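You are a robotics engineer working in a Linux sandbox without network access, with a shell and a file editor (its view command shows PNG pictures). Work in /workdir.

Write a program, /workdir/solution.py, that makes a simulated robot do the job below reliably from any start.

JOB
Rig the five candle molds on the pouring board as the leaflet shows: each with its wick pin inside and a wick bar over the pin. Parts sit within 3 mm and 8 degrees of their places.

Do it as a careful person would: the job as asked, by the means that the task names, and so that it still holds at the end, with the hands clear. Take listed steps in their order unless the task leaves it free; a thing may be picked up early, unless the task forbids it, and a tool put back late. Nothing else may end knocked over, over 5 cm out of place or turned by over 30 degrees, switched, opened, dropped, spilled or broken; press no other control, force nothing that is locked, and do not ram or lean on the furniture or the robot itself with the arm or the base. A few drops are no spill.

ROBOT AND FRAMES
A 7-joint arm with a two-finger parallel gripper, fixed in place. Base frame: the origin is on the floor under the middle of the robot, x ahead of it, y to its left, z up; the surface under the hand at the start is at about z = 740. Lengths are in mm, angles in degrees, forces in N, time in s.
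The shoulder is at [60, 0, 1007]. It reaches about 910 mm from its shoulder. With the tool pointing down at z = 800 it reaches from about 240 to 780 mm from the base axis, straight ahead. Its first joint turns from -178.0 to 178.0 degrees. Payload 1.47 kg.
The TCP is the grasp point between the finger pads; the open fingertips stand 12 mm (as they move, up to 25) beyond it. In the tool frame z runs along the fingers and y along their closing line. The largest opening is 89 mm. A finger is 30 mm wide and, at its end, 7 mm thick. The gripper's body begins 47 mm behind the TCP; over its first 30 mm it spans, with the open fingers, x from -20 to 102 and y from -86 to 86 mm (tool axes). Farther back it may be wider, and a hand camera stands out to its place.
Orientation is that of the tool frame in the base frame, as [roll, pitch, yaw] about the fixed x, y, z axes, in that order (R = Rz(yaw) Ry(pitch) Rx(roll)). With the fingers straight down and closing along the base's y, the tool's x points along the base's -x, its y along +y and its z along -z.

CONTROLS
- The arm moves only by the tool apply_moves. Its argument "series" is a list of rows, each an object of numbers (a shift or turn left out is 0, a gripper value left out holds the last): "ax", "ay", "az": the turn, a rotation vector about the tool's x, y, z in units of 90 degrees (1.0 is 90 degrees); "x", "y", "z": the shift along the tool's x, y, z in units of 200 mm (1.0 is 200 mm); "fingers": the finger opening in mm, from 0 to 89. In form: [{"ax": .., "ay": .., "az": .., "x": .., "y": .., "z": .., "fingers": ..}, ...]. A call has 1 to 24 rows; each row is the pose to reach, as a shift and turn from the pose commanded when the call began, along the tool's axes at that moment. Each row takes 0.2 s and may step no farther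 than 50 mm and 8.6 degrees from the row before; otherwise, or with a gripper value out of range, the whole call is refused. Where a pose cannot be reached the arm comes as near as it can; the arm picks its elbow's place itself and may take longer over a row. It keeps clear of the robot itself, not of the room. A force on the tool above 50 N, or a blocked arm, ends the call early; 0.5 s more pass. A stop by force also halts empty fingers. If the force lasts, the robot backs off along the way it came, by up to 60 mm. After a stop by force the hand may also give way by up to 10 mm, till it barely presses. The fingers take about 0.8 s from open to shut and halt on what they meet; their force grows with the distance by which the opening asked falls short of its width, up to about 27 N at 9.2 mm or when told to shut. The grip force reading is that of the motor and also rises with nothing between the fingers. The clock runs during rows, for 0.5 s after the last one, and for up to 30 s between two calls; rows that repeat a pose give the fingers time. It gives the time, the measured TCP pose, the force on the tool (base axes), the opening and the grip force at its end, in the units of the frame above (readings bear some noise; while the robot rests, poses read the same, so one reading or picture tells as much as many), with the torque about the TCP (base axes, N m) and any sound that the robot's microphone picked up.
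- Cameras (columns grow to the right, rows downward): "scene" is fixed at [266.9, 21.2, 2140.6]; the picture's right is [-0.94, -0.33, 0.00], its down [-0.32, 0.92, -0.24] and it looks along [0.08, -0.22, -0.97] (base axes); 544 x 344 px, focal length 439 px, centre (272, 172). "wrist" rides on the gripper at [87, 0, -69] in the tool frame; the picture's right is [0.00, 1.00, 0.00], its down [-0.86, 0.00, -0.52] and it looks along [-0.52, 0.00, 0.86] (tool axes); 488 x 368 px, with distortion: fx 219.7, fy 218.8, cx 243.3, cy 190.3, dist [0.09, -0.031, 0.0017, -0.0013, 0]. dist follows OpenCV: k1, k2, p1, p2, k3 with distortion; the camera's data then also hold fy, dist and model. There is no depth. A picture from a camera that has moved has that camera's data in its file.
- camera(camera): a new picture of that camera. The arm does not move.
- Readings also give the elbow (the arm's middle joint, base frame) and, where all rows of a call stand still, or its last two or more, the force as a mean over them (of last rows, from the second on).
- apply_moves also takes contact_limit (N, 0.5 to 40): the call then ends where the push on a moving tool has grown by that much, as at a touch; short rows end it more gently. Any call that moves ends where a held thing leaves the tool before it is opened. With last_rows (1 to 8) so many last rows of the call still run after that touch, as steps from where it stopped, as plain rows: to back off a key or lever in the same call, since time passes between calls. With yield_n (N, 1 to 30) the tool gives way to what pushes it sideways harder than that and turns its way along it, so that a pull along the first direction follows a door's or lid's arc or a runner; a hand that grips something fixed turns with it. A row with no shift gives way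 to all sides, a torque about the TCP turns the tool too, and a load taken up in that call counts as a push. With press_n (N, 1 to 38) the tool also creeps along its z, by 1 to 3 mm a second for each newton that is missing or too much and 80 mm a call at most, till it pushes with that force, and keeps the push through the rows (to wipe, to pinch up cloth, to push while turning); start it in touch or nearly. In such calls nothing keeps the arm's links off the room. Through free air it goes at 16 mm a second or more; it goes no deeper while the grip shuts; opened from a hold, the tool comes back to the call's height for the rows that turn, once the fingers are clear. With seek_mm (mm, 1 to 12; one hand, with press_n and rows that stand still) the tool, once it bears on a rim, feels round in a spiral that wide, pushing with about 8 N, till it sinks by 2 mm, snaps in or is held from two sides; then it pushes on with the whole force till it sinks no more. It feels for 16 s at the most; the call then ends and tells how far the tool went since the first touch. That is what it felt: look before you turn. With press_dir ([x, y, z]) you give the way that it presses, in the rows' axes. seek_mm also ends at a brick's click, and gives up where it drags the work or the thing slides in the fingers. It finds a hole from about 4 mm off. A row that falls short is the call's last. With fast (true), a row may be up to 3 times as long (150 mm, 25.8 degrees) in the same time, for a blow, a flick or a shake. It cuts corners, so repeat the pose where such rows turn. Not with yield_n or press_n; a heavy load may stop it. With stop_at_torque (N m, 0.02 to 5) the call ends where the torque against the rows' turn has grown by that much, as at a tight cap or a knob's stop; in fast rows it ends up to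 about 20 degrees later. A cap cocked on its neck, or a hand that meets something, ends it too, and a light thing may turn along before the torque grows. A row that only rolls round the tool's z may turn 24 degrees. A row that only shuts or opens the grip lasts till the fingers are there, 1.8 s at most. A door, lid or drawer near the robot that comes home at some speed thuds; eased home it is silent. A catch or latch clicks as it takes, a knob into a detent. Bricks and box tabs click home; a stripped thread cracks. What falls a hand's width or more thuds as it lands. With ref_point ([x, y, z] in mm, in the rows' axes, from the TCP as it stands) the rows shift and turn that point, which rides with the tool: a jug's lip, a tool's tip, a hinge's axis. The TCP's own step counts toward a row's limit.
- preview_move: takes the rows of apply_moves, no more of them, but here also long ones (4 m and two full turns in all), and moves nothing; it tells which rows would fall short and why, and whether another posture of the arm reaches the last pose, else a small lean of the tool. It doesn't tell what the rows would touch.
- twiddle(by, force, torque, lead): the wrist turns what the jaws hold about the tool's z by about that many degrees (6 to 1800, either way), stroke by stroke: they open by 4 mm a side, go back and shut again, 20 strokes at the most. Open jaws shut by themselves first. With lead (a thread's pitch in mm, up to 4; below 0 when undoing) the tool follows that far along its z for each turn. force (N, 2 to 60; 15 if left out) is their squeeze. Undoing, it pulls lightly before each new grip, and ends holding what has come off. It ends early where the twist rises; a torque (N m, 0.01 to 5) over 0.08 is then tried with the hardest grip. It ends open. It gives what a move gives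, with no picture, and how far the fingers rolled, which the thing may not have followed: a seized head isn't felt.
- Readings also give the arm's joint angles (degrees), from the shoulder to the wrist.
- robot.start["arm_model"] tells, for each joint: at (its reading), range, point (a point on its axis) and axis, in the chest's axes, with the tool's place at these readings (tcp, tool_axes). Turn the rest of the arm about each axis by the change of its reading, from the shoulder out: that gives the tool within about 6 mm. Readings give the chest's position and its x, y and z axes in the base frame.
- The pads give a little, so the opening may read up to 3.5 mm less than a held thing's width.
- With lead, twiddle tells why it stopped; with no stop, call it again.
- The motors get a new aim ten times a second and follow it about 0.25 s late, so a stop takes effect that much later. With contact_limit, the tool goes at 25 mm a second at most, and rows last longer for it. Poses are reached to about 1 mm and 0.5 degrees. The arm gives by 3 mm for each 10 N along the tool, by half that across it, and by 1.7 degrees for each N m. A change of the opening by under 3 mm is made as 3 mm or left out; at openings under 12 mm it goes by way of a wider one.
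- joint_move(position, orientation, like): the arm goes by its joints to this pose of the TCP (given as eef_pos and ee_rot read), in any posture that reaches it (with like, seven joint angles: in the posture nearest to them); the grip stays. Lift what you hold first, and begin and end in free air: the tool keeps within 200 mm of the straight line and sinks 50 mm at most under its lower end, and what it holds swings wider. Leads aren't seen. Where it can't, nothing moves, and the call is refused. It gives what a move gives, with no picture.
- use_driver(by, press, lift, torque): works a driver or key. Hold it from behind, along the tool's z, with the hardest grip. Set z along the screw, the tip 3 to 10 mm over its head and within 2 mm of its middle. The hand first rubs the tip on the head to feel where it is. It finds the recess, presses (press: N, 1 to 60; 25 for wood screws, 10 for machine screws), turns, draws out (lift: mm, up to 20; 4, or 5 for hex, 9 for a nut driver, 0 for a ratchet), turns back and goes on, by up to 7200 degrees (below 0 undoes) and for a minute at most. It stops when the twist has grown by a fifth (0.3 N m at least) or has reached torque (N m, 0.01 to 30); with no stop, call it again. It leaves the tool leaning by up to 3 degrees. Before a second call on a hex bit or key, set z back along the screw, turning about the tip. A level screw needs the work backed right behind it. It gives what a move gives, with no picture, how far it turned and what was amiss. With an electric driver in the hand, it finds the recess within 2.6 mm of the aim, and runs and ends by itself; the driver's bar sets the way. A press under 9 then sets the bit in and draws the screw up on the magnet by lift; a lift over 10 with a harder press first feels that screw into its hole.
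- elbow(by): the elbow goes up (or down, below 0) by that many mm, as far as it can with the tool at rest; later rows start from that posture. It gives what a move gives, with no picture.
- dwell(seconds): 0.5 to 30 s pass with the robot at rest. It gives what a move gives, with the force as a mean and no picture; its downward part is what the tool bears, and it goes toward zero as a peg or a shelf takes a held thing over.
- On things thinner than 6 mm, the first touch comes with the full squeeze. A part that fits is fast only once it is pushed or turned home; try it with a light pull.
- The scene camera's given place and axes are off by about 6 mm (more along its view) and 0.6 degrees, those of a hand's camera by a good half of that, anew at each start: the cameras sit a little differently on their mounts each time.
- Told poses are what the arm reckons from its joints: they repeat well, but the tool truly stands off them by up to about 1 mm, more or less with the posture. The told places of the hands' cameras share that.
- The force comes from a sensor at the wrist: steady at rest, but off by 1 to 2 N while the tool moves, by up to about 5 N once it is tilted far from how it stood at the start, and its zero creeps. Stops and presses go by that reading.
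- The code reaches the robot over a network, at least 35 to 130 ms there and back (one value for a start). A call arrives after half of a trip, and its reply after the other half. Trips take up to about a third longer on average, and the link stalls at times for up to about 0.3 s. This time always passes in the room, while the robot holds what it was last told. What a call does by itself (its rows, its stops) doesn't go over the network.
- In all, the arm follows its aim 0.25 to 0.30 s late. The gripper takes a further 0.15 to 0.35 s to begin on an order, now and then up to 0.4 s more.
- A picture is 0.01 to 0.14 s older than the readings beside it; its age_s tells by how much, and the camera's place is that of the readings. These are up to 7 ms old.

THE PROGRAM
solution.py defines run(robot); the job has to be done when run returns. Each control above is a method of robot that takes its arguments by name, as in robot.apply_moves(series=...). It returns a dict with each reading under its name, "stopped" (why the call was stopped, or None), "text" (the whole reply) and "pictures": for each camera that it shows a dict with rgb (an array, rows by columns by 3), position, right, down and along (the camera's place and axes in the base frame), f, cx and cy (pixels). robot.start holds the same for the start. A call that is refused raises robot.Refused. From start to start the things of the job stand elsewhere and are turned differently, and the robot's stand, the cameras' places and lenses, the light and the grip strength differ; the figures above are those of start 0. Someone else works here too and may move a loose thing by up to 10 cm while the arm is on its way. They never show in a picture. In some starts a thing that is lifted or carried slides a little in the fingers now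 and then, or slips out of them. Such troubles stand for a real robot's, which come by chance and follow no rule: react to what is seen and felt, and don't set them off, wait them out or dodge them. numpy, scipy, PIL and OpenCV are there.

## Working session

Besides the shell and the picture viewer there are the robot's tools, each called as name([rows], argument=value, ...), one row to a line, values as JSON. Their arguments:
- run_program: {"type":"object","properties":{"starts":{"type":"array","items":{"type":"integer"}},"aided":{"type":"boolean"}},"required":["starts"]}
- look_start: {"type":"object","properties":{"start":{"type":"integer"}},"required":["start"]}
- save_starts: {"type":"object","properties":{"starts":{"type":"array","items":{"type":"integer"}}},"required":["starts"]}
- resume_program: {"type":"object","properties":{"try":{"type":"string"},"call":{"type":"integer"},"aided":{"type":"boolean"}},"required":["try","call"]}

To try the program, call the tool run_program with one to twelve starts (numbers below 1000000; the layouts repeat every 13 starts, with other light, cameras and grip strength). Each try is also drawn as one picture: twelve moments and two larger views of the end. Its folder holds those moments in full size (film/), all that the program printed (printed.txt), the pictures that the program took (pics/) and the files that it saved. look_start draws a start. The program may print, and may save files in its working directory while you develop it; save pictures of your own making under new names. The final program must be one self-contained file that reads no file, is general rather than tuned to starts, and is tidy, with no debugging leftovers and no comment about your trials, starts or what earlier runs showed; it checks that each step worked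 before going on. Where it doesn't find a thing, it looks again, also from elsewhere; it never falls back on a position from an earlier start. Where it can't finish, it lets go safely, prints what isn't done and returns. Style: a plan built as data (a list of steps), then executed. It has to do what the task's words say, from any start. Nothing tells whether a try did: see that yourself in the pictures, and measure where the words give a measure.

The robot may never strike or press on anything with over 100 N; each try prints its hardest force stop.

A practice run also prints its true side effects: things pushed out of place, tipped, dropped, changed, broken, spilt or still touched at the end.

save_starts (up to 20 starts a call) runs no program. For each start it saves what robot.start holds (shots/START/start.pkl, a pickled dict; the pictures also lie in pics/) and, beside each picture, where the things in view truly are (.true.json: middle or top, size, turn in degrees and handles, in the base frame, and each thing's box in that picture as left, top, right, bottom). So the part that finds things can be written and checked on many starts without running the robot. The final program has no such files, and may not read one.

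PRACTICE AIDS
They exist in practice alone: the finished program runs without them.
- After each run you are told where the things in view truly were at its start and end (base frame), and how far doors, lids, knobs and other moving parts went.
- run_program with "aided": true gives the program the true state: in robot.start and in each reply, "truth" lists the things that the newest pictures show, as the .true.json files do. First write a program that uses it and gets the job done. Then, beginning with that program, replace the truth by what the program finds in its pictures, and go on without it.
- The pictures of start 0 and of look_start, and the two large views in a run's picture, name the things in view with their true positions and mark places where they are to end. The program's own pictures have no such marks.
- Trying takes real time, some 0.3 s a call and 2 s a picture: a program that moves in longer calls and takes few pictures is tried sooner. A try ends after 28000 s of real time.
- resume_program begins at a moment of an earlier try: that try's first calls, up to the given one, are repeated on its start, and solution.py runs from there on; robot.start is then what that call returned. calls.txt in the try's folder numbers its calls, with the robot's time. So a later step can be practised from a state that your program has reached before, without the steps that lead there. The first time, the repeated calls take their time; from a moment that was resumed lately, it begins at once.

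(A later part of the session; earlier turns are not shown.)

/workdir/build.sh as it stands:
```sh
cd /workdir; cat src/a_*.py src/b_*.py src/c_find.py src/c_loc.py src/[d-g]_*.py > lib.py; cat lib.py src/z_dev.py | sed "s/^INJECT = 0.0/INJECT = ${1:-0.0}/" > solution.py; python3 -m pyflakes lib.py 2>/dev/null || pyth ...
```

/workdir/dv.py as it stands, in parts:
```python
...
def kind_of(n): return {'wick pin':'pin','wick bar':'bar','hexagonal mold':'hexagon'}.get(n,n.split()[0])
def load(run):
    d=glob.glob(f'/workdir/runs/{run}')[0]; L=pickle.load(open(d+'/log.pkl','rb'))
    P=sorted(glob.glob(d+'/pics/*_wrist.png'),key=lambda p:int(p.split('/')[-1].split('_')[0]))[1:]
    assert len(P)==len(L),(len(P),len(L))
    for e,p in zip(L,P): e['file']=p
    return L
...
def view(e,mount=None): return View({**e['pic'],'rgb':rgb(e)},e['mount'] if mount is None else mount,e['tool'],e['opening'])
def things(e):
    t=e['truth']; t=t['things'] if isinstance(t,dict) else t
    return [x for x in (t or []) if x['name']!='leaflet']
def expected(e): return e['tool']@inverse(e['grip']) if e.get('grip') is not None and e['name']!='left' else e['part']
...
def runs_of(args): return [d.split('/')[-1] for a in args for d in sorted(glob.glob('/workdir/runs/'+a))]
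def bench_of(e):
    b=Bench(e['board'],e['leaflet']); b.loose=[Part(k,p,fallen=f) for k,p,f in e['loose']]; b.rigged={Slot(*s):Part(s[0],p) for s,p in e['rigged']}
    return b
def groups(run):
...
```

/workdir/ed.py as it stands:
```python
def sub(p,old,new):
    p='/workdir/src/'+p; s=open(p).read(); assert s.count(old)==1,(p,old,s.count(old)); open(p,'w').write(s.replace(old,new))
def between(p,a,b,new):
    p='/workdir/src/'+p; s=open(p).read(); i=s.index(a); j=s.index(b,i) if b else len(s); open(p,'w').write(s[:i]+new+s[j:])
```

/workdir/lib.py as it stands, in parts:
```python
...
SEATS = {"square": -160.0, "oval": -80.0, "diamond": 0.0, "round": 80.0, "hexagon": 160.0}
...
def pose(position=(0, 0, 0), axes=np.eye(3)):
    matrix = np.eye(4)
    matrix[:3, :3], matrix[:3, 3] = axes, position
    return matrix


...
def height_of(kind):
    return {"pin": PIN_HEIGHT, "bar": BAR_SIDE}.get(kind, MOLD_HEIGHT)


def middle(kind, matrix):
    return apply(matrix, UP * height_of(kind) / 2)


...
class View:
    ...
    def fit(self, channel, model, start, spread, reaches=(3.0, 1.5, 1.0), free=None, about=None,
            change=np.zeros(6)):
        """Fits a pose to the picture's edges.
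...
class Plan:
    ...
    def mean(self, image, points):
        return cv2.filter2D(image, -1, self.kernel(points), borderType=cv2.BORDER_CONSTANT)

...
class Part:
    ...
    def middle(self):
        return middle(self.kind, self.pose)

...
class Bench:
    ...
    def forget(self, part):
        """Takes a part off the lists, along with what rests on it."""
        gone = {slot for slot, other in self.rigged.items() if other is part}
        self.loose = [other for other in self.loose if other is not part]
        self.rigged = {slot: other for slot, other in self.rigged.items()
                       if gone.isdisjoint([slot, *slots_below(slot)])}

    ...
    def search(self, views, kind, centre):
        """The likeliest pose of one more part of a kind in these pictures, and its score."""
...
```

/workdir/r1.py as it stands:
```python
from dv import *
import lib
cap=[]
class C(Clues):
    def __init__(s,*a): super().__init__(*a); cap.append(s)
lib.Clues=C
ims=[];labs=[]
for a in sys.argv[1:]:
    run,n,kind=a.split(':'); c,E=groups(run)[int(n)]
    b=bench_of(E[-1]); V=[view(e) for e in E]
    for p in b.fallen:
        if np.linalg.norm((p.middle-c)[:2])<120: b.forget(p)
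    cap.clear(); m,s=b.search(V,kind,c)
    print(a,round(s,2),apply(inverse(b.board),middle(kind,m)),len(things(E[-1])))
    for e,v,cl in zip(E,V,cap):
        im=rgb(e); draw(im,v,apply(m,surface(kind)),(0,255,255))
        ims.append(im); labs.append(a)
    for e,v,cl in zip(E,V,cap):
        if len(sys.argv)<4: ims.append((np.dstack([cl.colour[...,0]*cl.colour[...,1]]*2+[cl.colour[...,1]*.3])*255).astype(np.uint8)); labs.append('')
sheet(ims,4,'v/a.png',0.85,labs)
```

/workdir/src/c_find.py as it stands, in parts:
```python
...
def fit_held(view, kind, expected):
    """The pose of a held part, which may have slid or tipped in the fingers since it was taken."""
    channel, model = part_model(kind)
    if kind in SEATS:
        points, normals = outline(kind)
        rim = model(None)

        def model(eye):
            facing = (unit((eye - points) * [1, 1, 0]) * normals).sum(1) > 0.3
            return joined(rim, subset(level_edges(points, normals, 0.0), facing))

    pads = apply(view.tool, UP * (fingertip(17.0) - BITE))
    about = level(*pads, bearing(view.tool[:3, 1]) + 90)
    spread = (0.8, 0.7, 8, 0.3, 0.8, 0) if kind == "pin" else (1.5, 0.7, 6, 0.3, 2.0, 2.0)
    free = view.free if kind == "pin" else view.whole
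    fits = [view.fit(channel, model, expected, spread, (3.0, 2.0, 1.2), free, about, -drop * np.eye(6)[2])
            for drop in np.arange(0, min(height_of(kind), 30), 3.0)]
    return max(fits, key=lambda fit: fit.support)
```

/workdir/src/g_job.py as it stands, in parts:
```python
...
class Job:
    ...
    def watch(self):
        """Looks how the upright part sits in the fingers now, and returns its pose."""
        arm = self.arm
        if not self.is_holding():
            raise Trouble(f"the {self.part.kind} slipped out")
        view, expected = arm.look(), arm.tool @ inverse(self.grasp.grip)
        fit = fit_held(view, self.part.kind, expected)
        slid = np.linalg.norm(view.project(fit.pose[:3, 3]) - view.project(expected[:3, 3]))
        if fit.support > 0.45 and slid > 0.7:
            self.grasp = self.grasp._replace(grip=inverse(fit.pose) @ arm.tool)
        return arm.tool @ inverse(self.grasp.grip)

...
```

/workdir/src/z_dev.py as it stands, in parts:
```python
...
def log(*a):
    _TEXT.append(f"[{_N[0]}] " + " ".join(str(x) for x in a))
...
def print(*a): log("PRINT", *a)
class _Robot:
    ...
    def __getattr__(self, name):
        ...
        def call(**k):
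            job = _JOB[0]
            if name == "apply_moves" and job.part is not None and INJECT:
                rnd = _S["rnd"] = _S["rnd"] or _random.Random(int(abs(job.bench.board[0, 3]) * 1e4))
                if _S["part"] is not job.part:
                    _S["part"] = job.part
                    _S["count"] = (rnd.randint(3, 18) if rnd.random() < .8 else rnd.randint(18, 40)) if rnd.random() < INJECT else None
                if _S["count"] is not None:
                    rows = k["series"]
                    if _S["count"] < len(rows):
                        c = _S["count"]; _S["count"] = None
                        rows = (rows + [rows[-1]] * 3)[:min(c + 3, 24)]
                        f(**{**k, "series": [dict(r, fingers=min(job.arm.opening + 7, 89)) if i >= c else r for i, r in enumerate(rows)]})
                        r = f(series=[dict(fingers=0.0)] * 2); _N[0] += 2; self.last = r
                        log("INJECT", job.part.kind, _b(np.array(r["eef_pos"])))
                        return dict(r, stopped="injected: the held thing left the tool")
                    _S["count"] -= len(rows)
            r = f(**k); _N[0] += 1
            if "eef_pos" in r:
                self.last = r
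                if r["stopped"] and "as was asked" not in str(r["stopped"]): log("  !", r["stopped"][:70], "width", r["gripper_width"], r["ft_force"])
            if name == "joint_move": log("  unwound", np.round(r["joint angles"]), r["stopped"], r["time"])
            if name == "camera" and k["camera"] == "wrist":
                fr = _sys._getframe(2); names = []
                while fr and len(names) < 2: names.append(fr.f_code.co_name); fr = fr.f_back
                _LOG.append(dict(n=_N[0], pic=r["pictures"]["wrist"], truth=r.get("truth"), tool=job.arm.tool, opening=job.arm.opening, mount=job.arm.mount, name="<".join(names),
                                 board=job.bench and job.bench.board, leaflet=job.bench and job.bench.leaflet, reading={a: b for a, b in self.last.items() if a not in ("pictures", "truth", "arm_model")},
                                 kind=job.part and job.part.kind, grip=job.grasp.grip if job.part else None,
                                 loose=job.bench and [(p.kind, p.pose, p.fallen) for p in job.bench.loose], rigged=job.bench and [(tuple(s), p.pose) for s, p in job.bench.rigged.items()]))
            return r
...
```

```bash
cd /workdir && grep -n "return max(fits" src/c_find.py; python - <<'E'
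from ed import *
sub('c_find.py','''            for drop in np.arange(0, min(height_of(kind), 30), 3.0)]
    return max(fits, key=lambda fit: fit.support)''','''            for drop in np.arange(0, min(height_of(kind), 30), 3.0)]
    # A slide is the rarer case, so it has to fit clearly better.
    return max(fits, key=lambda fit: fit.support - 0.02 * abs(fit.pose[2, 3] - expected[2, 3]))''')
sub('g_job.py','if fit.support > 0.45 and slid > 0.7:','if fit.support > 0.45 and slid > (2.2 if self.part.kind == "bar" else 0.7):')
E
sh build.sh; python w6.py '016_*' '012_*' | grep -v low
```

```text
41:    return max(fits, key=lambda fit: fit.support)
178:    return max(fits, key=lambda fit: fit.support)
pin 0 0.7 70 exp rms [0.6 0.6 0.7] fit rms [0.6 0.6 1. ] max [1.6 1.2 4.8]
pin 0.7 1.2 13 exp rms [0.7 0.7 0.7] fit rms [0.7 0.7 1. ] max [1.  1.3 1.9]
pin 1.2 2 3 exp rms [0.5 0.7 2.3] fit rms [0.4 0.6 0.5] max [0.4 1.  0.9]
mold 0 0.7 52 exp rms [0.7 0.5 0.9] fit rms [0.6 0.5 0.8] max [1.5 1.  2. ]
mold 0.7 1.2 27 exp rms [1.1 0.6 1. ] fit rms [0.7 0.4 1. ] max [1.5 0.9 3.1]
mold 1.2 2 7 exp rms [0.5 0.9 2.6] fit rms [0.6 0.7 4.8] max [ 1.  1. 11.]
mold 2 3 1 exp rms [0.1 2.3 0.6] fit rms [0.9 1.9 9.3] max [0.9 1.9 9.3]
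bar 0 0.7 42 exp rms [0.7 0.6 0.9] fit rms [1.2 0.6 1.4] max [2.1 1.3 2.8]
bar 0.7 1.2 32 exp rms [0.8 0.6 1.1] fit rms [1.2 0.5 1.4] max [2.3 1.1 3.5]
bar 1.2 2 10 exp rms [1.1 0.8 1.1] fit rms [1.5 0.6 1.6] max [3.3 1.1 3.5]
bar 2 3 2 exp rms [2.7 0.3 1.5] fit rms [2.8 0.2 2.3] max [3.8 0.3 3.2]
bar 3 99 1 exp rms [2.5 0.  0.1] fit rms [0.5 0.  1.3] max [0.5 0.  1.3]
```

```bash
cd /workdir && python - <<'E'
from ed import *
sub('c_find.py','''    # A slide is the rarer case, so it has to fit clearly better.
    return max(fits, key=lambda fit: fit.support - 0.02 * abs(fit.pose[2, 3] - expected[2, 3]))''','''    return max(fits, key=lambda fit: fit.support)''')
sub('z_dev.py','(rnd.randint(3, 18) if rnd.random() < .8 else rnd.randint(18, 40))','(rnd.randint(1, 7) if rnd.random() < .6 else rnd.randint(7, 22))')
E
sh build.sh 0.25
```

```text
(no output)
```

run_program(starts=[112,113,114,115,116,117,118,119], aided=true)

```text
start 112: the program ran to its end; ended at 992 s after 519 calls; force stops 0; side effects: none; picture: runs/017_start112/film.png
truly, at the start (base frame, mm): wick pin middle [759.0, -267.0, 784.0], turned 141.0 degrees; wick pin middle [462.0, -189.0, 784.0], turned -178.0 degrees; wick pin middle [637.0, -304.0, 784.0], turned -149.0 degrees; wick pin middle [532.0, -252.0, 784.0], turned -162.0 degrees; wick pin middle [444.0, -28.0, 784.0], turned -15.0 degrees; hexagonal mold middle [736.0, 220.0, 772.0], turned 64.0 degrees; round mold middle [538.0, 153.0, 772.0], turned 94.0 degrees; diamond mold middle [650.0, 299.0, 772.0], turned 94.0 degrees; oval mold middle [397.0, 90.0, 772.0], turned 145.0 degrees; square mold middle [744.0, -64.0, 772.0], turned -116.0 degrees; wick bar middle [465.0, 216.0, 746.0], turned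 28.0 degrees; wick bar middle [518.0, 45.0, 746.0], turned 143.0 degrees; wick bar middle [743.0, -168.0, 746.0], turned 64.0 degrees; wick bar middle [775.0, -388.0, 746.0], turned -57.0 degrees; wick bar middle [555.0, -110.0, 746.0], turned 95.0 degrees
truly, at the end (base frame, mm): wick pin middle [644.0, 130.0, 805.0], turned 171.0 degrees; wick pin middle [644.0, 50.0, 805.0], turned -148.0 degrees; wick pin middle [644.0, -110.0, 805.0], turned -134.0 degrees; wick pin middle [644.0, -190.0, 805.0], turned -147.0 degrees; wick pin middle [644.0, -31.0, 805.0], turned -15.0 degrees; hexagonal mold middle [644.0, 130.0, 793.0], turned 90.0 degrees; round mold middle [644.0, 50.0, 793.0], turned 113.0 degrees; diamond mold middle [645.0, -30.0, 793.0], turned 90.0 degrees; oval mold middle [644.0, -111.0, 793.0], turned 91.0 degrees; square mold middle [644.0, -190.0, 793.0], turned -180.0 degrees; wick bar middle [645.0, -190.0, 832.0], turned 0.0 degrees; wick bar middle [643.0, -110.0, 832.0], turned 180.0 degrees; wick bar middle [644.0, 130.0, 832.0], turned 0.0 degrees; wick bar middle [644.0, 49.0, 832.0], turned 0.0 degrees; wick bar middle [645.0, -31.0, 832.0], turned 0.0 degrees
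[158] PRINT square in the square seat: stopped in row 7: the held thing left the tool; the commanded pose is n
[260] PRINT round in the round seat: stopped in row 8: the held thing left the tool; the commanded pose is now
[316] PRINT bar in the square seat: stopped in row 5: the held thing left the tool; the commanded pose is now 
[394] INJECT bar [-155, -104, 103]
[394] PRINT bar in the round seat: injected: the held thing left the tool
[437] INJECT bar [-154, -104, 121]
[437] PRINT bar in the hexagon seat: injected: the held thing left the tool
[519] PRINT All five molds are rigged.

start 113: the program ran to its end; ended at 3159 s after 1421 calls; force stops 0; side effects: none; picture: runs/017_start113/film.png
truly, at the start (base frame, mm): wick pin middle [363.0, -706.0, 784.0], turned 119.0 degrees; wick pin middle [346.0, -371.0, 784.0], turned 125.0 degrees; wick pin middle [143.0, -591.0, 784.0], turned -17.0 degrees; wick pin middle [389.0, -610.0, 784.0], turned 129.0 degrees; wick pin middle [400.0, -296.0, 784.0], turned 93.0 degrees; hexagonal mold middle [572.0, -484.0, 772.0], turned 124.0 degrees; round mold middle [718.0, -323.0, 772.0], turned 92.0 degrees; diamond mold middle [879.0, -190.0, 772.0], turned -151.0 degrees; oval mold middle [454.0, -343.0, 772.0], turned 179.0 degrees; square mold middle [316.0, -303.0, 772.0], turned 65.0 degrees; wick bar middle [470.0, -123.0, 746.0], turned -164.0 degrees; wick bar middle [532.0, -156.0, 746.0], turned 89.0 degrees; wick bar middle [211.0, -510.0, 746.0], turned -4.0 degrees; wick bar middle [218.0, -349.0, 746.0], turned -34.0 degrees; wick bar middle [269.0, -447.0, 746.0], turned -33.0 degrees
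truly, at the end (base frame, mm): wick pin middle [597.0, -314.0, 805.0], turned 149.0 degrees; wick pin middle [483.0, -427.0, 805.0], turned 48.0 degrees; wick pin middle [427.0, -484.0, 805.0], turned -2.0 degrees; wick pin middle [540.0, -371.0, 805.0], turned 144.0 degrees; wick pin middle [653.0, -258.0, 805.0], turned 173.0 degrees; hexagonal mold middle [653.0, -258.0, 793.0], turned 165.0 degrees; round mold middle [597.0, -314.0, 793.0], turned 122.0 degrees; diamond mold middle [540.0, -371.0, 793.0], turned 45.0 degrees; oval mold middle [484.0, -427.0, 793.0], turned 45.0 degrees; square mold middle [427.0, -484.0, 793.0], turned -45.0 degrees; wick bar middle [483.0, -427.0, 832.0], turned 135.0 degrees; wick bar middle [654.0, -258.0, 832.0], turned 135.0 degrees; wick bar middle [597.0, -314.0, 832.0], turned -45.0 degrees; wick bar middle [427.0, -484.0, 832.0], turned -45.0 degrees; wick bar middle [540.0, -371.0, 832.0], turned -46.0 degrees
seat: injected: the held thing left the tool
[883] INJECT pin [-79, 0, 205]
[883] PRINT pick up a fallen part: injected: the held thing left the tool
[906] PRINT pick up a fallen part: the fingers did not close on the pin
[1018] PRINT pick up a fallen part: stopped in row 8: the held thing left the tool; the commanded pose is now 
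[1042] INJECT pin [-141, 125, 161]
[1042] PRINT pick up a fallen part: injected: the held thing left the tool
[1121] INJECT pin [-164, 127, 161]
[1121] PRINT pick up a fallen part: injected: the held thing left the tool
[1314] INJECT bar [124, 224, 157]
[1314] PRINT bar in the oval seat: injected: the held thing left the tool
[1421] PRINT All five molds are rigged.

start 114: the program ran to its end; ended at 1390 s after 668 calls; force stops 0; side effects: none; picture: runs/017_start114/film.png
truly, at the start (base frame, mm): wick pin middle [617.0, 105.0, 784.0], turned 148.0 degrees; wick pin middle [633.0, -301.0, 784.0], turned 65.0 degrees; wick pin middle [511.0, -210.0, 784.0], turned 139.0 degrees; wick pin middle [598.0, -405.0, 784.0], turned 152.0 degrees; wick pin middle [783.0, -222.0, 784.0], turned -178.0 degrees; hexagonal mold middle [488.0, 158.0, 772.0], turned -53.0 degrees; round mold middle [597.0, 410.0, 772.0], turned -21.0 degrees; diamond mold middle [507.0, 344.0, 772.0], turned -45.0 degrees; oval mold middle [783.0, 260.0, 772.0], turned 126.0 degrees; square mold middle [524.0, 66.0, 772.0], turned -88.0 degrees; wick bar middle [560.0, -27.0, 746.0], turned -19.0 degrees; wick bar middle [570.0, -110.0, 746.0], turned -107.0 degrees; wick bar middle [563.0, -228.0, 746.0], turned -74.0 degrees; wick bar middle [452.0, -18.0, 746.0], turned 73.0 degrees; wick bar middle [790.0, 4.0, 746.0], turned 106.0 degrees
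truly, at the end (base frame, mm): 
T pick up a fallen part: the fingers did not close on the pin
[247] INJECT oval [238, 133, 128]
[247] PRINT oval in the oval seat: injected: the held thing left the tool
[274] INJECT oval [52, 127, 166]
[274] PRINT pick up a fallen part: injected: the held thing left the tool
[334] INJECT oval [360, 291, 193]
[334] PRINT oval in the oval seat: injected: the held thing left the tool
[404] INJECT diamond [195, 154, 193]
[404] PRINT diamond in the diamond seat: injected: the held thing left the tool
[430] PRINT pick up a fallen part: the arm fell short
[598] INJECT bar [80, 100, 158]
[598] PRINT bar in the round seat: injected: the held thing left the tool
[667] PRINT All five molds are rigged.

start 115: the program ran to its end; ended at 2102 s after 988 calls; force stops 0; side effects: none; picture: runs/017_start115/film.png
truly, at the start (base frame, mm): wick pin middle [617.0, -215.0, 784.0], turned -46.0 degrees; wick pin middle [688.0, -352.0, 784.0], turned 63.0 degrees; wick pin middle [811.0, -242.0, 784.0], turned 146.0 degrees; wick pin middle [371.0, -117.0, 784.0], turned 20.0 degrees; wick pin middle [544.0, 91.0, 784.0], turned 179.0 degrees; hexagonal mold middle [501.0, 449.0, 772.0], turned 50.0 degrees; round mold middle [523.0, 225.0, 772.0], turned -82.0 degrees; diamond mold middle [426.0, 232.0, 772.0], turned 165.0 degrees; oval mold middle [485.0, 5.0, 772.0], turned 16.0 degrees; square mold middle [746.0, 248.0, 772.0], turned 49.0 degrees; wick bar middle [742.0, -28.0, 746.0], turned -175.0 degrees; wick bar middle [513.0, -134.0, 746.0], turned 58.0 degrees; wick bar middle [494.0, -326.0, 746.0], turned -176.0 degrees; wick bar middle [683.0, -247.0, 746.0], turned 117.0 degrees; wick bar middle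 [754.0, 99.0, 746.0], turned 61.0 degrees
truly, at the end (base frame, mm): wick pin middle [644.0, 71.0, 805.0], turned 35.0 degrees; wick pin middle [644.0, 150.0, 805.0], turned 105.0 degrees; wick pin middle [645.0, 230.0, 805.0], turned 177.0 degrees; wick pin middle [644.0, -10.0, 805.0], turned 35.0 degrees; wick pin middle [644.0, -90.0, 805.0], turned 149.0 degrees; hexagonal mold middle [644.0, 230.0, 793.0], turned 90.0 degrees; round mold middle [644.0, 150.0, 793.0], turned -67.0 degrees; diamond mold middle [645.0, 70.0, 793.0], turned 90.0 degrees; oval mold middle [644.0, -10.0, 793.0], turned 90.0 degrees; square mold middle [644.0, -90.0, 793.0], turned -90.0 degrees; wick bar middle [644.0, -90.0, 832.0], turned 179.0 degrees; wick bar middle [645.0, 151.0, 832.0], turned 0.0 degrees; wick bar middle [644.0, -10.0, 832.0], turned 180.0 degrees; wick bar middle [644.0, 70.0, 832.0], turned -180.0 degrees; wick bar middle [645.0, 230.0, 832.0], turned 0.0 degrees
 the tool
[692] INJECT bar [170, 244, 156]
[692] PRINT bar in the square seat: injected: the held thing left the tool
[770] INJECT bar [-205, 132, 157]
[770] PRINT bar in the round seat: injected: the held thing left the tool
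[786] INJECT bar [-275, 142, 154]
[786] PRINT pick up a fallen part: injected: the held thing left the tool
[809] PRINT pick up a fallen part: stopped in row 1: the held thing left the tool; the commanded pose is now t
[868] INJECT bar [-278, 133, 137]
[868] PRINT bar in the round seat: injected: the held thing left the tool
[939] INJECT bar [20, -104, 158]
[939] PRINT bar in the hexagon seat: injected: the held thing left the tool
[988] PRINT All five molds are rigged.

start 116: the program ran to its end; ended at 4591 s after 2081 calls; force stops 0; side effects: none; picture: runs/017_start116/film.png
truly, at the start (base frame, mm): wick pin middle [201.0, -525.0, 784.0], turned -118.0 degrees; wick pin middle [131.0, -756.0, 784.0], turned 59.0 degrees; wick pin middle [416.0, -592.0, 784.0], turned 138.0 degrees; wick pin middle [293.0, -779.0, 784.0], turned -165.0 degrees; wick pin middle [178.0, -616.0, 784.0], turned 20.0 degrees; hexagonal mold middle [188.0, -436.0, 772.0], turned 133.0 degrees; round mold middle [440.0, -310.0, 772.0], turned -123.0 degrees; diamond mold middle [472.0, -127.0, 772.0], turned 58.0 degrees; oval mold middle [710.0, -205.0, 772.0], turned 114.0 degrees; square mold middle [298.0, -353.0, 772.0], turned 50.0 degrees; wick bar middle [360.0, -326.0, 746.0], turned 108.0 degrees; wick bar middle [398.0, -222.0, 746.0], turned -170.0 degrees; wick bar middle [509.0, -558.0, 746.0], turned -131.0 degrees; wick bar middle [95.0, -690.0, 746.0], turned 67.0 degrees; wick bar middle [269.0, -422.0, 746.0], turned -49.0 degrees; leaflet middle [608.0, -665.0, 873.0], turned -135.0 degrees
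truly, at the end (base frame, mm): wick pin middle [321.0, -589.0, 805.0], turned -71.0 degrees; wick pin middle [491.0, -420.0, 805.0], turned -24.0 degrees; wick pin middle [434.0, -477.0, 805.0], turned 144.0 degrees; wick pin middle [548.0, -363.0, 805.0], turned -120.0 degrees; wick pin middle [377.0, -533.0, 805.0], turned 36.0 degrees; hexagonal mold middle [548.0, -363.0, 793.0], turned -135.0 degrees; round mold middle [491.0, -420.0, 793.0], turned -78.0 degrees; diamond mold middle [434.0, -476.0, 793.0], turned 46.0 degrees; oval mold middle [378.0, -533.0, 793.0], turned 45.0 degrees; square mold middle [321.0, -590.0, 793.0], turned -45.0 degrees; wick bar middle [378.0, -533.0, 832.0], turned 135.0 degrees; wick bar middle [435.0, -477.0, 832.0], turned 134.0 degrees; wick bar middle [548.0, -363.0, 832.0], turned 134.0 degrees; wick bar middle [491.0, -420.0, 832.0], turned 135.0 degrees; wick bar middle [321.0, -590.0, 832.0], turned -45.0 degrees
pin [-409, 20, 187]
[362] PRINT pin in the round seat: injected: the held thing left the tool
[440] INJECT pin [-359, 291, 205]
[440] PRINT pin in the round seat: injected: the held thing left the tool
[487] INJECT pin [-365, 293, 204]
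[487] PRINT pin in the round seat: injected: the held thing left the tool
[576] INJECT square [-9, 184, 137]
[576] PRINT square in the square seat: injected: the held thing left the tool
[1225] INJECT diamond [275, 219, 174]
[1225] PRINT diamond in the diamond seat: injected: the held thing left the tool
[1243] INJECT diamond [279, 232, 193]
[1243] PRINT diamond in the diamond seat: injected: the held thing left the tool
[2081] PRINT All five molds are rigged.

start 117: the program ran to its end; ended at 683 s after 371 calls; force stops 0; side effects: none; picture: runs/017_start117/film.png
truly, at the start (base frame, mm): wick pin middle [302.0, -351.0, 784.0], turned 156.0 degrees; wick pin middle [226.0, -712.0, 784.0], turned -151.0 degrees; wick pin middle [250.0, -446.0, 784.0], turned 103.0 degrees; wick pin middle [425.0, -625.0, 784.0], turned -65.0 degrees; wick pin middle [130.0, -446.0, 784.0], turned 8.0 degrees; hexagonal mold middle [352.0, -445.0, 772.0], turned -174.0 degrees; round mold middle [591.0, -22.0, 772.0], turned 112.0 degrees; diamond mold middle [672.0, -200.0, 772.0], turned -128.0 degrees; oval mold middle [710.0, -311.0, 772.0], turned -93.0 degrees; square mold middle [328.0, -127.0, 772.0], turned 90.0 degrees; wick bar middle [425.0, -341.0, 746.0], turned -51.0 degrees; wick bar middle [528.0, -181.0, 746.0], turned 123.0 degrees; wick bar middle [217.0, -580.0, 746.0], turned 69.0 degrees; wick bar middle [352.0, -249.0, 746.0], turned 140.0 degrees; wick bar middle [79.0, -501.0, 746.0], turned -11.0 degrees; leaflet middle [670.0, -601.0, 873.0], turned -134.0 degrees
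truly, at the end (base frame, mm): wick pin middle [357.0, -554.0, 805.0], turned 156.0 degrees; wick pin middle [583.0, -328.0, 805.0], turned -108.0 degrees; wick pin middle [469.0, -441.0, 805.0], turned 119.0 degrees; wick pin middle [526.0, -384.0, 805.0], turned -51.0 degrees; wick pin middle [413.0, -497.0, 805.0], turned 23.0 degrees; hexagonal mold middle [583.0, -328.0, 793.0], turned -75.0 degrees; round mold middle [526.0, -384.0, 793.0], turned 109.0 degrees; diamond mold middle [470.0, -441.0, 793.0], turned -135.0 degrees; oval mold middle [413.0, -497.0, 793.0], turned -135.0 degrees; square mold middle [357.0, -555.0, 793.0], turned -45.0 degrees; wick bar middle [583.0, -327.0, 832.0], turned -45.0 degrees; wick bar middle [469.0, -441.0, 832.0], turned 134.0 degrees; wick bar middle [413.0, -498.0, 832.0], turned 135.0 degrees; wick bar middle [356.0, -554.0, 832.0], turned 135.0 degrees; wick bar middle [526.0, -385.0, 832.0], turned -45.0 degrees
[249] INJECT bar [225, 144, 139]
[249] PRINT bar in the oval seat: injected: the held thing left the tool
[371] PRINT All five molds are rigged.

start 118: the program ran to its end; ended at 728 s after 409 calls; force stops 0; side effects: none; picture: runs/017_start118/film.png
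truly, at the start (base frame, mm): wick pin middle [269.0, -319.0, 784.0], turned -162.0 degrees; wick pin middle [386.0, -685.0, 784.0], turned 167.0 degrees; wick pin middle [399.0, -281.0, 784.0], turned 93.0 degrees; wick pin middle [251.0, -447.0, 784.0], turned 84.0 degrees; wick pin middle [308.0, -464.0, 784.0], turned -91.0 degrees; hexagonal mold middle [579.0, -53.0, 772.0], turned 170.0 degrees; round mold middle [740.0, -241.0, 772.0], turned 111.0 degrees; diamond mold middle [713.0, -143.0, 772.0], turned 131.0 degrees; oval mold middle [546.0, -502.0, 772.0], turned 12.0 degrees; square mold middle [504.0, -157.0, 772.0], turned 26.0 degrees; wick bar middle [210.0, -543.0, 746.0], turned 48.0 degrees; wick bar middle [348.0, -352.0, 746.0], turned -155.0 degrees; wick bar middle [602.0, -436.0, 746.0], turned -36.0 degrees; wick bar middle [376.0, -772.0, 746.0], turned 144.0 degrees; wick bar middle [221.0, -627.0, 746.0], turned -71.0 degrees
truly, at the end (base frame, mm): wick pin middle [413.0, -498.0, 805.0], turned -161.0 degrees; wick pin middle [583.0, -329.0, 805.0], turned -162.0 degrees; wick pin middle [469.0, -441.0, 805.0], turned 93.0 degrees; wick pin middle [526.0, -384.0, 805.0], turned 99.0 degrees; wick pin middle [356.0, -554.0, 805.0], turned -91.0 degrees; hexagonal mold middle [583.0, -328.0, 793.0], turned 165.0 degrees; round mold middle [526.0, -385.0, 793.0], turned 126.0 degrees; diamond mold middle [470.0, -441.0, 793.0], turned 45.0 degrees; oval mold middle [412.0, -498.0, 793.0], turned -135.0 degrees; square mold middle [356.0, -555.0, 793.0], turned -45.0 degrees; wick bar middle [470.0, -441.0, 832.0], turned 135.0 degrees; wick bar middle [527.0, -385.0, 832.0], turned 135.0 degrees; wick bar middle [356.0, -554.0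, 832.0], turned -45.0 degrees; wick bar middle [583.0, -328.0, 832.0], turned 134.0 degrees; wick bar middle [413.0, -498.0, 832.0], turned -45.0 degrees
[199] PRINT round in the round seat: the round is not as it was seen
[286] INJECT bar [-306, 45, 138]
[286] PRINT bar in the oval seat: injected: the held thing left the tool
[409] PRINT All five molds are rigged.

start 119: the program ran to its end; ended at 976 s after 514 calls; force stops 0; side effects: none; picture: runs/017_start119/film.png
truly, at the start (base frame, mm): wick pin middle [348.0, -371.0, 784.0], turned 96.0 degrees; wick pin middle [263.0, -315.0, 784.0], turned 171.0 degrees; wick pin middle [295.0, -466.0, 784.0], turned -128.0 degrees; wick pin middle [271.0, -567.0, 784.0], turned 103.0 degrees; wick pin middle [411.0, -660.0, 784.0], turned 109.0 degrees; hexagonal mold middle [724.0, -197.0, 772.0], turned -109.0 degrees; round mold middle [831.0, -151.0, 772.0], turned -85.0 degrees; diamond mold middle [531.0, 14.0, 772.0], turned -156.0 degrees; oval mold middle [583.0, -122.0, 772.0], turned -149.0 degrees; square mold middle [699.0, -334.0, 772.0], turned 85.0 degrees; wick bar middle [603.0, -453.0, 746.0], turned 80.0 degrees; wick bar middle [259.0, -231.0, 746.0], turned 90.0 degrees; wick bar middle [141.0, -422.0, 746.0], turned 96.0 degrees; wick bar middle [460.0, -178.0, 746.0], turned -36.0 degrees; wick bar middle [166.0, -616.0, 746.0], turned -111.0 degrees
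truly, at the end (base frame, mm): wick pin middle [561.0, -349.0, 805.0], turned 111.0 degrees; wick pin middle [391.0, -519.0, 805.0], turned 171.0 degrees; wick pin middle [448.0, -462.0, 805.0], turned 82.0 degrees; wick pin middle [504.0, -406.0, 805.0], turned -93.0 degrees; wick pin middle [618.0, -293.0, 805.0], turned 139.0 degrees; hexagonal mold middle [619.0, -293.0, 793.0], turned -75.0 degrees; round mold middle [561.0, -350.0, 793.0], turned -55.0 degrees; diamond mold middle [505.0, -406.0, 793.0], turned -135.0 degrees; oval mold middle [448.0, -463.0, 793.0], turned 44.0 degrees; square mold middle [392.0, -519.0, 793.0], turned -45.0 degrees; wick bar middle [618.0, -292.0, 832.0], turned 136.0 degrees; wick bar middle [561.0, -349.0, 832.0], turned 135.0 degrees; wick bar middle [392.0, -519.0, 832.0], turned 135.0 degrees; wick bar middle [449.0, -462.0, 832.0], turned -45.0 degrees; wick bar middle [505.0, -406.0, 832.0], turned -45.0 degrees
[83] INJECT pin [-80, 66, 204]
[83] PRINT pin in the oval seat: injected: the held thing left the tool
[136] INJECT pin [-80, 0, 164]
[136] PRINT pin in the oval seat: injected: the held thing left the tool
[155] INJECT pin [-124, 78, 205]
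[155] PRINT pin in the diamond seat: injected: the held thing left the tool
[260] INJECT square [186, -83, 192]
[260] PRINT square in the square seat: injected: the held thing left the tool
[397] INJECT bar [128, 192, 102]
[397] PRINT bar in the oval seat: injected: the held thing left the tool
[483] INJECT bar [159, 3, 144]
[483] PRINT bar in the hexagon seat: injected: the held thing left the tool
[514] PRINT All five molds are rigged.
```

```bash
cd /workdir && cat > lg2.py <<'E'
# condensed log: runs of fruitless searches are counted
import sys,glob,re
for d in sorted(glob.glob('runs/'+sys.argv[1])):
    lo,hi=(int(sys.argv[2]),int(sys.argv[3])) if len(sys.argv)>2 else (0,1e9)
    print('==',d); weak=[]; out=[]
    def flush():
        global weak
        if weak: out.append(f'   {len(weak)} weak, best '+' ; '.join(w[1] for w in sorted(weak)[::-1][:2]))
        weak=[]
    for l in open(d+'/log.txt'):
        l=l.rstrip(); n=int(l[1:l.index(']')]); t=l[l.index(']')+1:].strip()
        if not lo<=n<=hi: continue
        if t.startswith('search') :
            s=float(t.split()[3])
            if s<.85: weak.append((s,f'{n} '+t[7:])); continue
        if re.match(r'STEP (?!search)|closed|lower -?[0-3]\.|pick .*True|unwound|held|around|missing|! |survey|PRINT.*inject',t): continue
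        flush(); out.append(f'{n} '+re.sub(r'; the comm.*|PRINT |stopped in ','',t).replace(', ',',')[:100])
    flush(); print('\n'.join(out))
E
python lg2.py '017_start116' 300 2100
```

```text
== runs/017_start116
344 INJECT pin [1,1,164]
362 INJECT pin [-409,20,187]
373 search pin 4 1.13 [-482,17,9] 95
373 pick pin@[-482,17,9] tilt95 [-32.  -0. -30.   0.] 4 False
393 search pin 4 1.29 [-367,281,9] 95
401 pick pin@[-367,281,9] tilt95 [-2. -0. 30.  0.] 5 False
422 search pin 4 2.38 [-360,291,43] 0
440 INJECT pin [-359,291,205]
451 search pin 4 1.46 [-296,336,9] 93
451 pick pin@[-296,336,9] tilt93 [ -1.   0. -40.   0.] 4 False
458 lower 4.3 [-58.  -0.  45.   0.] [-0.1,-1.0,0.0]
469 search pin 4 2.35 [-366,293,44] 0
487 INJECT pin [-365,293,204]
496 search pin 4 1.27 [-392,384,8] 98
496 pick pin@[-392,384,8] tilt98 [-99.   0.  30.   0.] 5 False
518 search pin 4 2.33 [-359,288,43] 0
576 INJECT square [-9,184,137]
   2 weak, best 588 square 4 0.53 [157, 237, 42] 42 ; 599 square 4 0.42 [242, 269, 40] 46
599 STEP search the table
   13 weak, best 686 square 4 0.58 [94, -32, 47] 59 ; 711 square 4 0.53 [214, 279, 31] 90
729 search square 4 1.15 [-18,191,33] 1
   6 weak, best 749 square 4 0.56 [-18, -86, 27] 85 ; 789 square 4 0.51 [-181, -78, 27] 86
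789 STEP search the table
   2 weak, best 809 square 4 0.44 [-174, -79, 28] 85 ; 799 square 4 0.31 [-201, 97, 38] 79
819 search square 4 1.18 [-18,190,33] 1
   19 weak, best 950 square 4 0.57 [79, -20, 39] 69 ; 828 square 4 0.51 [153, 238, 43] 59
998 STEP search the table
   7 weak, best 1066 square 4 0.53 [12, 9, 41] 62 ; 1008 square 4 0.52 [137, -28, 47] 47
1075 search square 4 1.05 [-18,191,33] 2
   7 weak, best 1137 square 4 0.51 [22, -86, 28] 85 ; 1084 square 4 0.49 [155, 232, 44] 49
1147 search square 4 1.2 [-18,191,33] 2
   5 weak, best 1156 square 4 0.49 [-6, 227, 27] 88 ; 1186 square 4 0.33 [-207, 102, 47] 79
1225 INJECT diamond [275,219,174]
1234 search diamond 4 1.46 [279,231,33] 0
   1 weak, best 1234 square 4 0.21 [6, 182, 43] 38
1243 INJECT diamond [279,232,193]
1252 search diamond 4 1.03 [478,321,21] 88
   1 weak, best 1252 square 4 0.8 [473, 314, 25] 90
1263 search diamond 4 2.46 [477,320,21] 89
   1 weak, best 1263 square 4 0.06 [449, 402, 48] 72
1263 pick diamond@[477,320,21] tilt89 [-58.  19.  29.   0.] 41 False
1284 search diamond 4 1.46 [442,251,33] 0
   2 weak, best 1293 square 4 0.1 [425, 357, 32] 85 ; 1284 square 4 0.06 [406, 370, 36] 83
1293 STEP search the table
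   13 weak, best 1331 square 4 0.8 [-18, 191, 33] 3 ; 1351 square 4 0.61 [-17, 191, 33] 1
1426 search square 4 1.1 [-18,191,33] 1
   1 weak, best 1435 square 4 0.47 [-5, 227, 25] 88
1444 search square 4 1.15 [-18,191,34] 1
   5 weak, best 1454 square 4 0.49 [18, -87, 25] 90 ; 1493 square 4 0.35 [-173, -81, 32] 76
1493 STEP search the table
   8 weak, best 1523 square 4 0.68 [-20, 200, 44] 89 ; 1532 square 4 0.57 [146, 226, 44] 61
1578 search square 4 1.07 [-19,192,32] 2
   4 weak, best 1599 square 4 0.47 [-5, 226, 27] 86 ; 1616 square 4 0.46 [7, 12, 40] 68
1626 search square 4 1.09 [-18,191,33] 1
   8 weak, best 1644 square 4 0.84 [-18, 191, 33] 3 ; 1655 square 4 0.61 [162, 9, 44] 38
1703 STEP search the table
   13 weak, best 1743 square 4 0.84 [-18, 191, 33] 2 ; 1761 square 4 0.6 [-18, 191, 33] 1
1835 search square 4 1.2 [-18,191,33] 1
   5 weak, best 1844 square 4 0.47 [-6, 228, 26] 87 ; 1864 square 4 0.43 [-178, -81, 24] 88
2081 All five molds are rigged.
```

```bash
cd /workdir && awk -F'[][]' '($2>=729 && $2<=740) || ($2>=1835 && $2<=1890)' runs/017_start116/log.txt | cut -c1-120 | head -50; python r1.py 017_start116:729:square 017_start116:588:square
```

```text
[729]   search square 4 1.15 [-18, 191, 33] 1
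[729]   missing ['square'] fallen [] rigged 5 leads [[-18, 191, 33]]
[729]  around [330, -240, 0]
[733]   unwound [-18.  -9.  -1. 118.  -0.  71.   0.] None 1698.2
[739]   search square 4 0.04 [471, -21, 53] 28
[739]   missing ['square'] fallen [] rigged 5 leads []
[739]  around [-220, -90, 0]
[1835]   search square 4 1.2 [-18, 191, 33] 1
[1835]   missing ['square'] fallen [] rigged 6 leads [[-18, 191, 33]]
[1835]  around [-220, 300, 0]
[1844]   search square 4 0.47 [-6, 228, 26] 87
[1844]   missing ['square'] fallen [] rigged 6 leads [[-6, 228, 26]]
[1844]  around [-330, -240, 0]
[1848]   unwound [-65.  -9.   0. 118.   0.  71.   0.] None 4170.5
[1854]   search square 4 0.26 [-162, -125, 33] 74
[1854]   missing ['square'] fallen [] rigged 6 leads []
[1854]  around [-440, -90, 0]
[1856]   unwound [-79.  -9.   2. 118.   0.  71.  -0.] None 4186.6
[1864]   search square 4 0.43 [-178, -81, 24] 88
[1864]   missing ['square'] fallen [] rigged 6 leads []
[1864]  around [-440, 110, 0]
[1866]   unwound [-90.  -9.   1. 118.   0.  71.  -0.] None 4207.1
[1874]   search square 4 0.36 [-201, 97, 39] 77
[1874]   missing ['square'] fallen [] rigged 6 leads []
[1874]  around [-440, 300, 0]
[1876]   unwound [-98.  -9.  -2. 118.  -0.  71.   0.] None 4227.6
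[1884]   search square 4 0.11 [-318, 382, 24] 86
[1884]   missing ['square'] fallen [] rigged 6 leads []
[1884] STEP diamond in the diamond seat
[1884]  pick diamond@[442, 251, 32] [  0.  -0. -10.   0.] 41 True
[1889]   unwound [  1.  -9.   0. 118.   0.  71.  -0.] None 4258.7
017_start116:729:square 1.15 [-17.74 190.51  32.63] 15
017_start116:588:square 0.52 [156.46 234.75  42.26] 15
```

View /workdir/v/a.png

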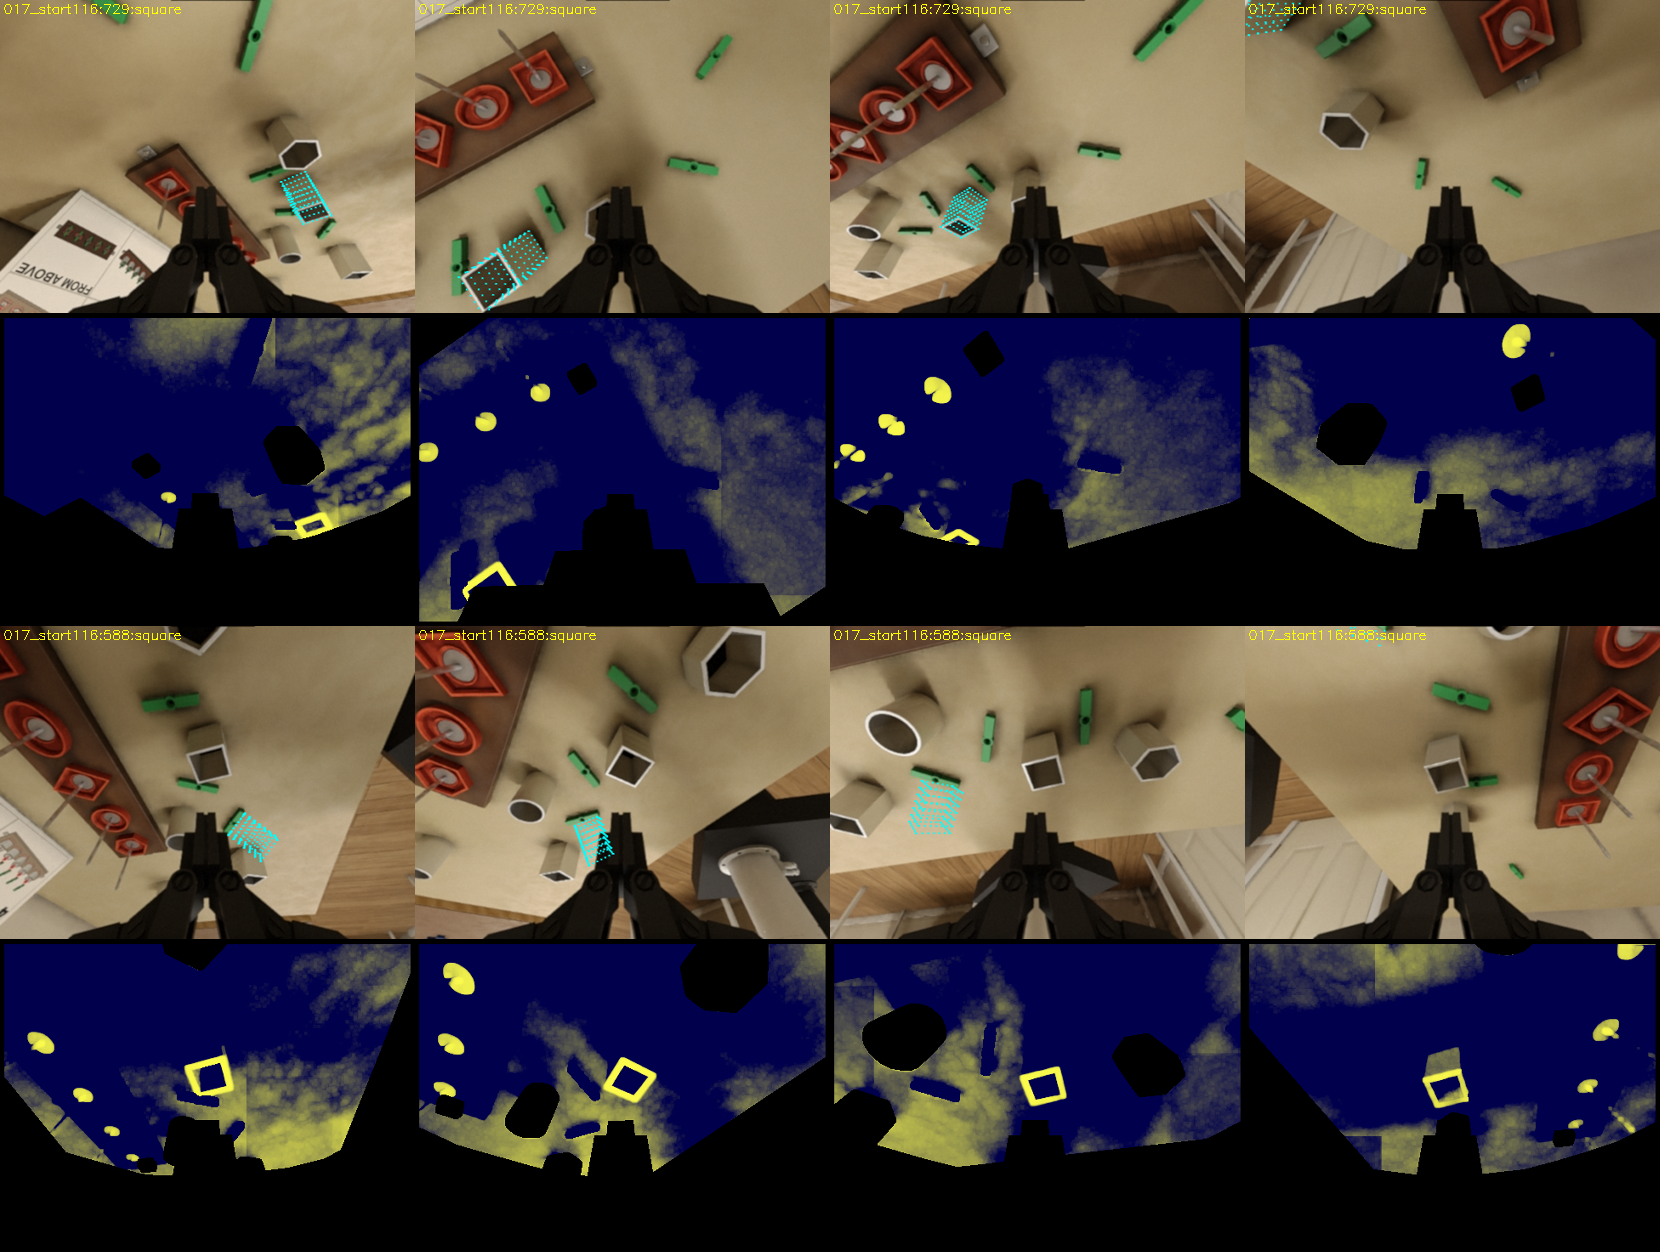

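```bash
cd /workdir && cat > r5.py <<'E'
# cached set of logged searches with truth; evaluation summary
from dv import *
import time,os
from multiprocessing import Pool
def collect(run):
    try: G=groups(run)
    except: return []
    out=[]; seen=set(); nulls=0
    for n,(c,E) in G.items():
        if not things(E[-1]) or len(E)<2: continue
        b=bench_of(E[-1])
        for p in b.fallen:
            if np.linalg.norm((p.middle-c)[:2])<120: b.forget(p)
        T={tuple(t['centre']):t for e in E for t in things(e)}
        for k in sorted(set(b.missing)):
            un=[np.array(t['centre']) for t in T.values() if kind_of(t['name'])==k and not any(p.kind==k and np.linalg.norm(p.middle-t['centre'])<12 for p in b.parts)]
            d=min([np.linalg.norm((u-c)[:2]) for u in un],default=999)
            key=(k,tuple(np.round(c/60)),tuple(np.round(un[0]/10)) if un else 0)
            if key in seen: continue
            seen.add(key)
            if d>240:
                nulls+=1
                if nulls>6: continue
            out.append((run,n,k,c,[{a:b for a,b in e.items() if a!='truth'} for e in E],un,d))
    return out
def one(a):
    run,n,k,c,E,un,d=a
    b=bench_of(E[-1]); V=[view(e) for e in E]
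    for p in b.fallen:
        if np.linalg.norm((p.middle-c)[:2])<120: b.forget(p)
    t0=time.time(); m,s=b.search(V,k,c); dt=time.time()-t0
    err=min([np.linalg.norm(u-middle(k,m)) for u in un],default=999)
    return (run,n,k,len(V),round(d),round(err,1),round(s,2),round(dt,1))
if __name__=='__main__':
  with Pool(2) as P:
    if sys.argv[1]=='build': A=sum(P.map(collect,runs_of(sys.argv[2:]),1),[]); pickle.dump(A,open('v/r5a.pkl','wb')); print(len(A)); sys.exit()
    A=[a for a in pickle.load(open('v/r5a.pkl','rb')) if ('mold' if a[2] in SEATS else a[2]) in sys.argv[1].split(',')]
    R=P.map(one,A,2)
  pickle.dump(R,open('v/r5.pkl','wb'))
  for name in sys.argv[1].split(','):
    S=[x for x in R if ('mold' if x[2] in SEATS else x[2])==name]
    near=[x for x in S if x[4]<120]; mid=[x for x in S if 120<=x[4]<240]; null=[x[6] for x in S if x[5]>30]
    print(name,'near',sum(x[5]<6 and x[6]>.85 for x in near),'/',len(near),'p5',np.percentile([x[6] for x in near if x[5]<6],[0,5,25]).round(2),'lead',sum(x[5]<30 and x[6]>.45 for x in mid),'/',len(mid),'null',np.percentile(null,[50,90,100]).round(2),'time',np.mean([x[7] for x in S]).round(1))
    print('   ',' | '.join(f'{x[0][:3]}_{x[0][9:]}:{x[1]} v{x[3]} d{x[4]} e{x[5]} s{x[6]}' for x in near if not(x[5]<6 and x[6]>.85))[:1500])
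E
time python r5.py build '017_*' '016_*' '015_*' '013_*'; time python r5.py mold,pin,bar
```

```text
282
Still running in the background as job /tmp/bash_jobs.1000/828083614a2c (pid 6003).
real	0m1.487s
user	0m1.850s
sys	0m0.222s
```

```bash
cd /workdir && python lg2.py '017_start113' | grep -v "^[0-9]* search [a-z]* 4 [12]" | head -75
```

```text
== runs/017_start113
37 pin in the square seat: row 8: the held thing left the tool
   2 weak, best 54 pin 4 0.74 [-122, 135, 9] 98 ; 46 pin 4 0.57 [-85, 140, 45] 7
54 STEP search the table
   19 weak, best 128 pin 4 0.79 [-26, 44, 58] 29 ; 98 pin 4 0.55 [92, 48, 46] 29
232 STEP search the table
   20 weak, best 345 pin 4 0.82 [-34, 45, 54] 43 ; 293 pin 4 0.53 [85, 42, 47] 29
422 STEP search the table
   19 weak, best 479 pin 4 0.78 [-23, 43, 60] 26 ; 528 pin 4 0.52 [85, 46, 44] 27
719 lower 15.8 [ 89.  -0. -10.   0.] [-0.1,0.4,1.4]
725 lower 13.8 [ 90.   0. -10.   0.] [0.2,0.2,0.8]
731 lower 12.3 [91. -0. -7.  0.] [0.3,0.5,0.8]
737 lower 13.1 [91. -0. -8.  0.] [0.3,0.5,0.8]
743 lower 9.5 [90. -0. -5.  0.] [0.4,0.6,0.9]
749 lower 9.8 [91. -0. -5.  0.] [0.2,0.2,0.8]
751 oval in the oval seat: the oval does not go in
757 lower -4.1 [-0.  0. -5.  0.] [0.0,0.6,1.3]
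   1 weak, best 768 pin 4 0.82 [-64, -16, 34] 91
768 gone ['oval@[-40,170,32]']
   2 weak, best 768 pin 4 0.82 [-64, -16, 34] 91 ; 768 oval 4 0.61 [84, 83, 25] 82
   7 weak, best 797 oval 4 0.65 [126, 247, 35] 55 ; 806 oval 4 0.53 [-41, 177, 33] 1
816 INJECT diamond [356,100,189]
   2 weak, best 825 oval 4 0.53 [51, 102, 32] 80 ; 825 diamond 4 0.53 [48, 108, 28] 89
825 search pin 4 0.91 [82,103,45] 21
   1 weak, best 836 pin 4 0.84 [-63, -16, 34] 93
836 pick diamond@[41,102,21] tilt89 [102. -18.  29.   0.] 41 False
   1 weak, best 856 pin 4 0.04 [446, 193, 103] 154
867 search pin 4 0.97 [-65,-15,33] 90
876 search pin 4 0.88 [-64,-16,33] 91
883 INJECT pin [-79,0,205]
903 pick pin@[-47,-31,33] tilt92 [-6.  0. 10.  0.] 5 False
906 pick up a fallen part: the fingers did not close on the pin
927 pick pin@[-34,-28,29] tilt103 [-53. -13.  -0.   0.] 4 False
954 pick pin@[-114,-53,22] tilt109 [ 63.  19. -10.   0.] 4 False
982 pick pin@[-448,217,9] tilt97 [-90.   0.  30.   0.] 4 False
1014 pick pin@[-149,128,8] tilt97 [90.  0. 30.  0.] 5 False
1018 pick up a fallen part: row 8: the held thing left the tool
1037 pick pin@[-136,124,8] tilt97 [89.  0. 30.  0.] 4 False
1042 INJECT pin [-141,125,161]
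   2 weak, best 1052 pin 4 0.59 [-93, 118, 46] 14 ; 1061 pin 4 0.57 [-91, 118, 45] 13
1061 STEP search the table
1070 pick pin@[-88,117,8] tilt97 [ 85.  -0. -10.   0.] 5 False
   1 weak, best 1097 pin 4 0.42 [125, 192, 26] 70
1097 STEP search the table
   1 weak, best 1106 pin 4 0.29 [246, 37, 44] 37
1116 pick pin@[-163,120,8] tilt98 [-14.   0.  30.   0.] 5 False
1121 INJECT pin [-164,127,161]
1141 pick pin@[-183,77,18] tilt84 [-14.  -0.  10.   0.] 4 False
1314 INJECT bar [124,224,157]
1421 All five molds are rigged.
```

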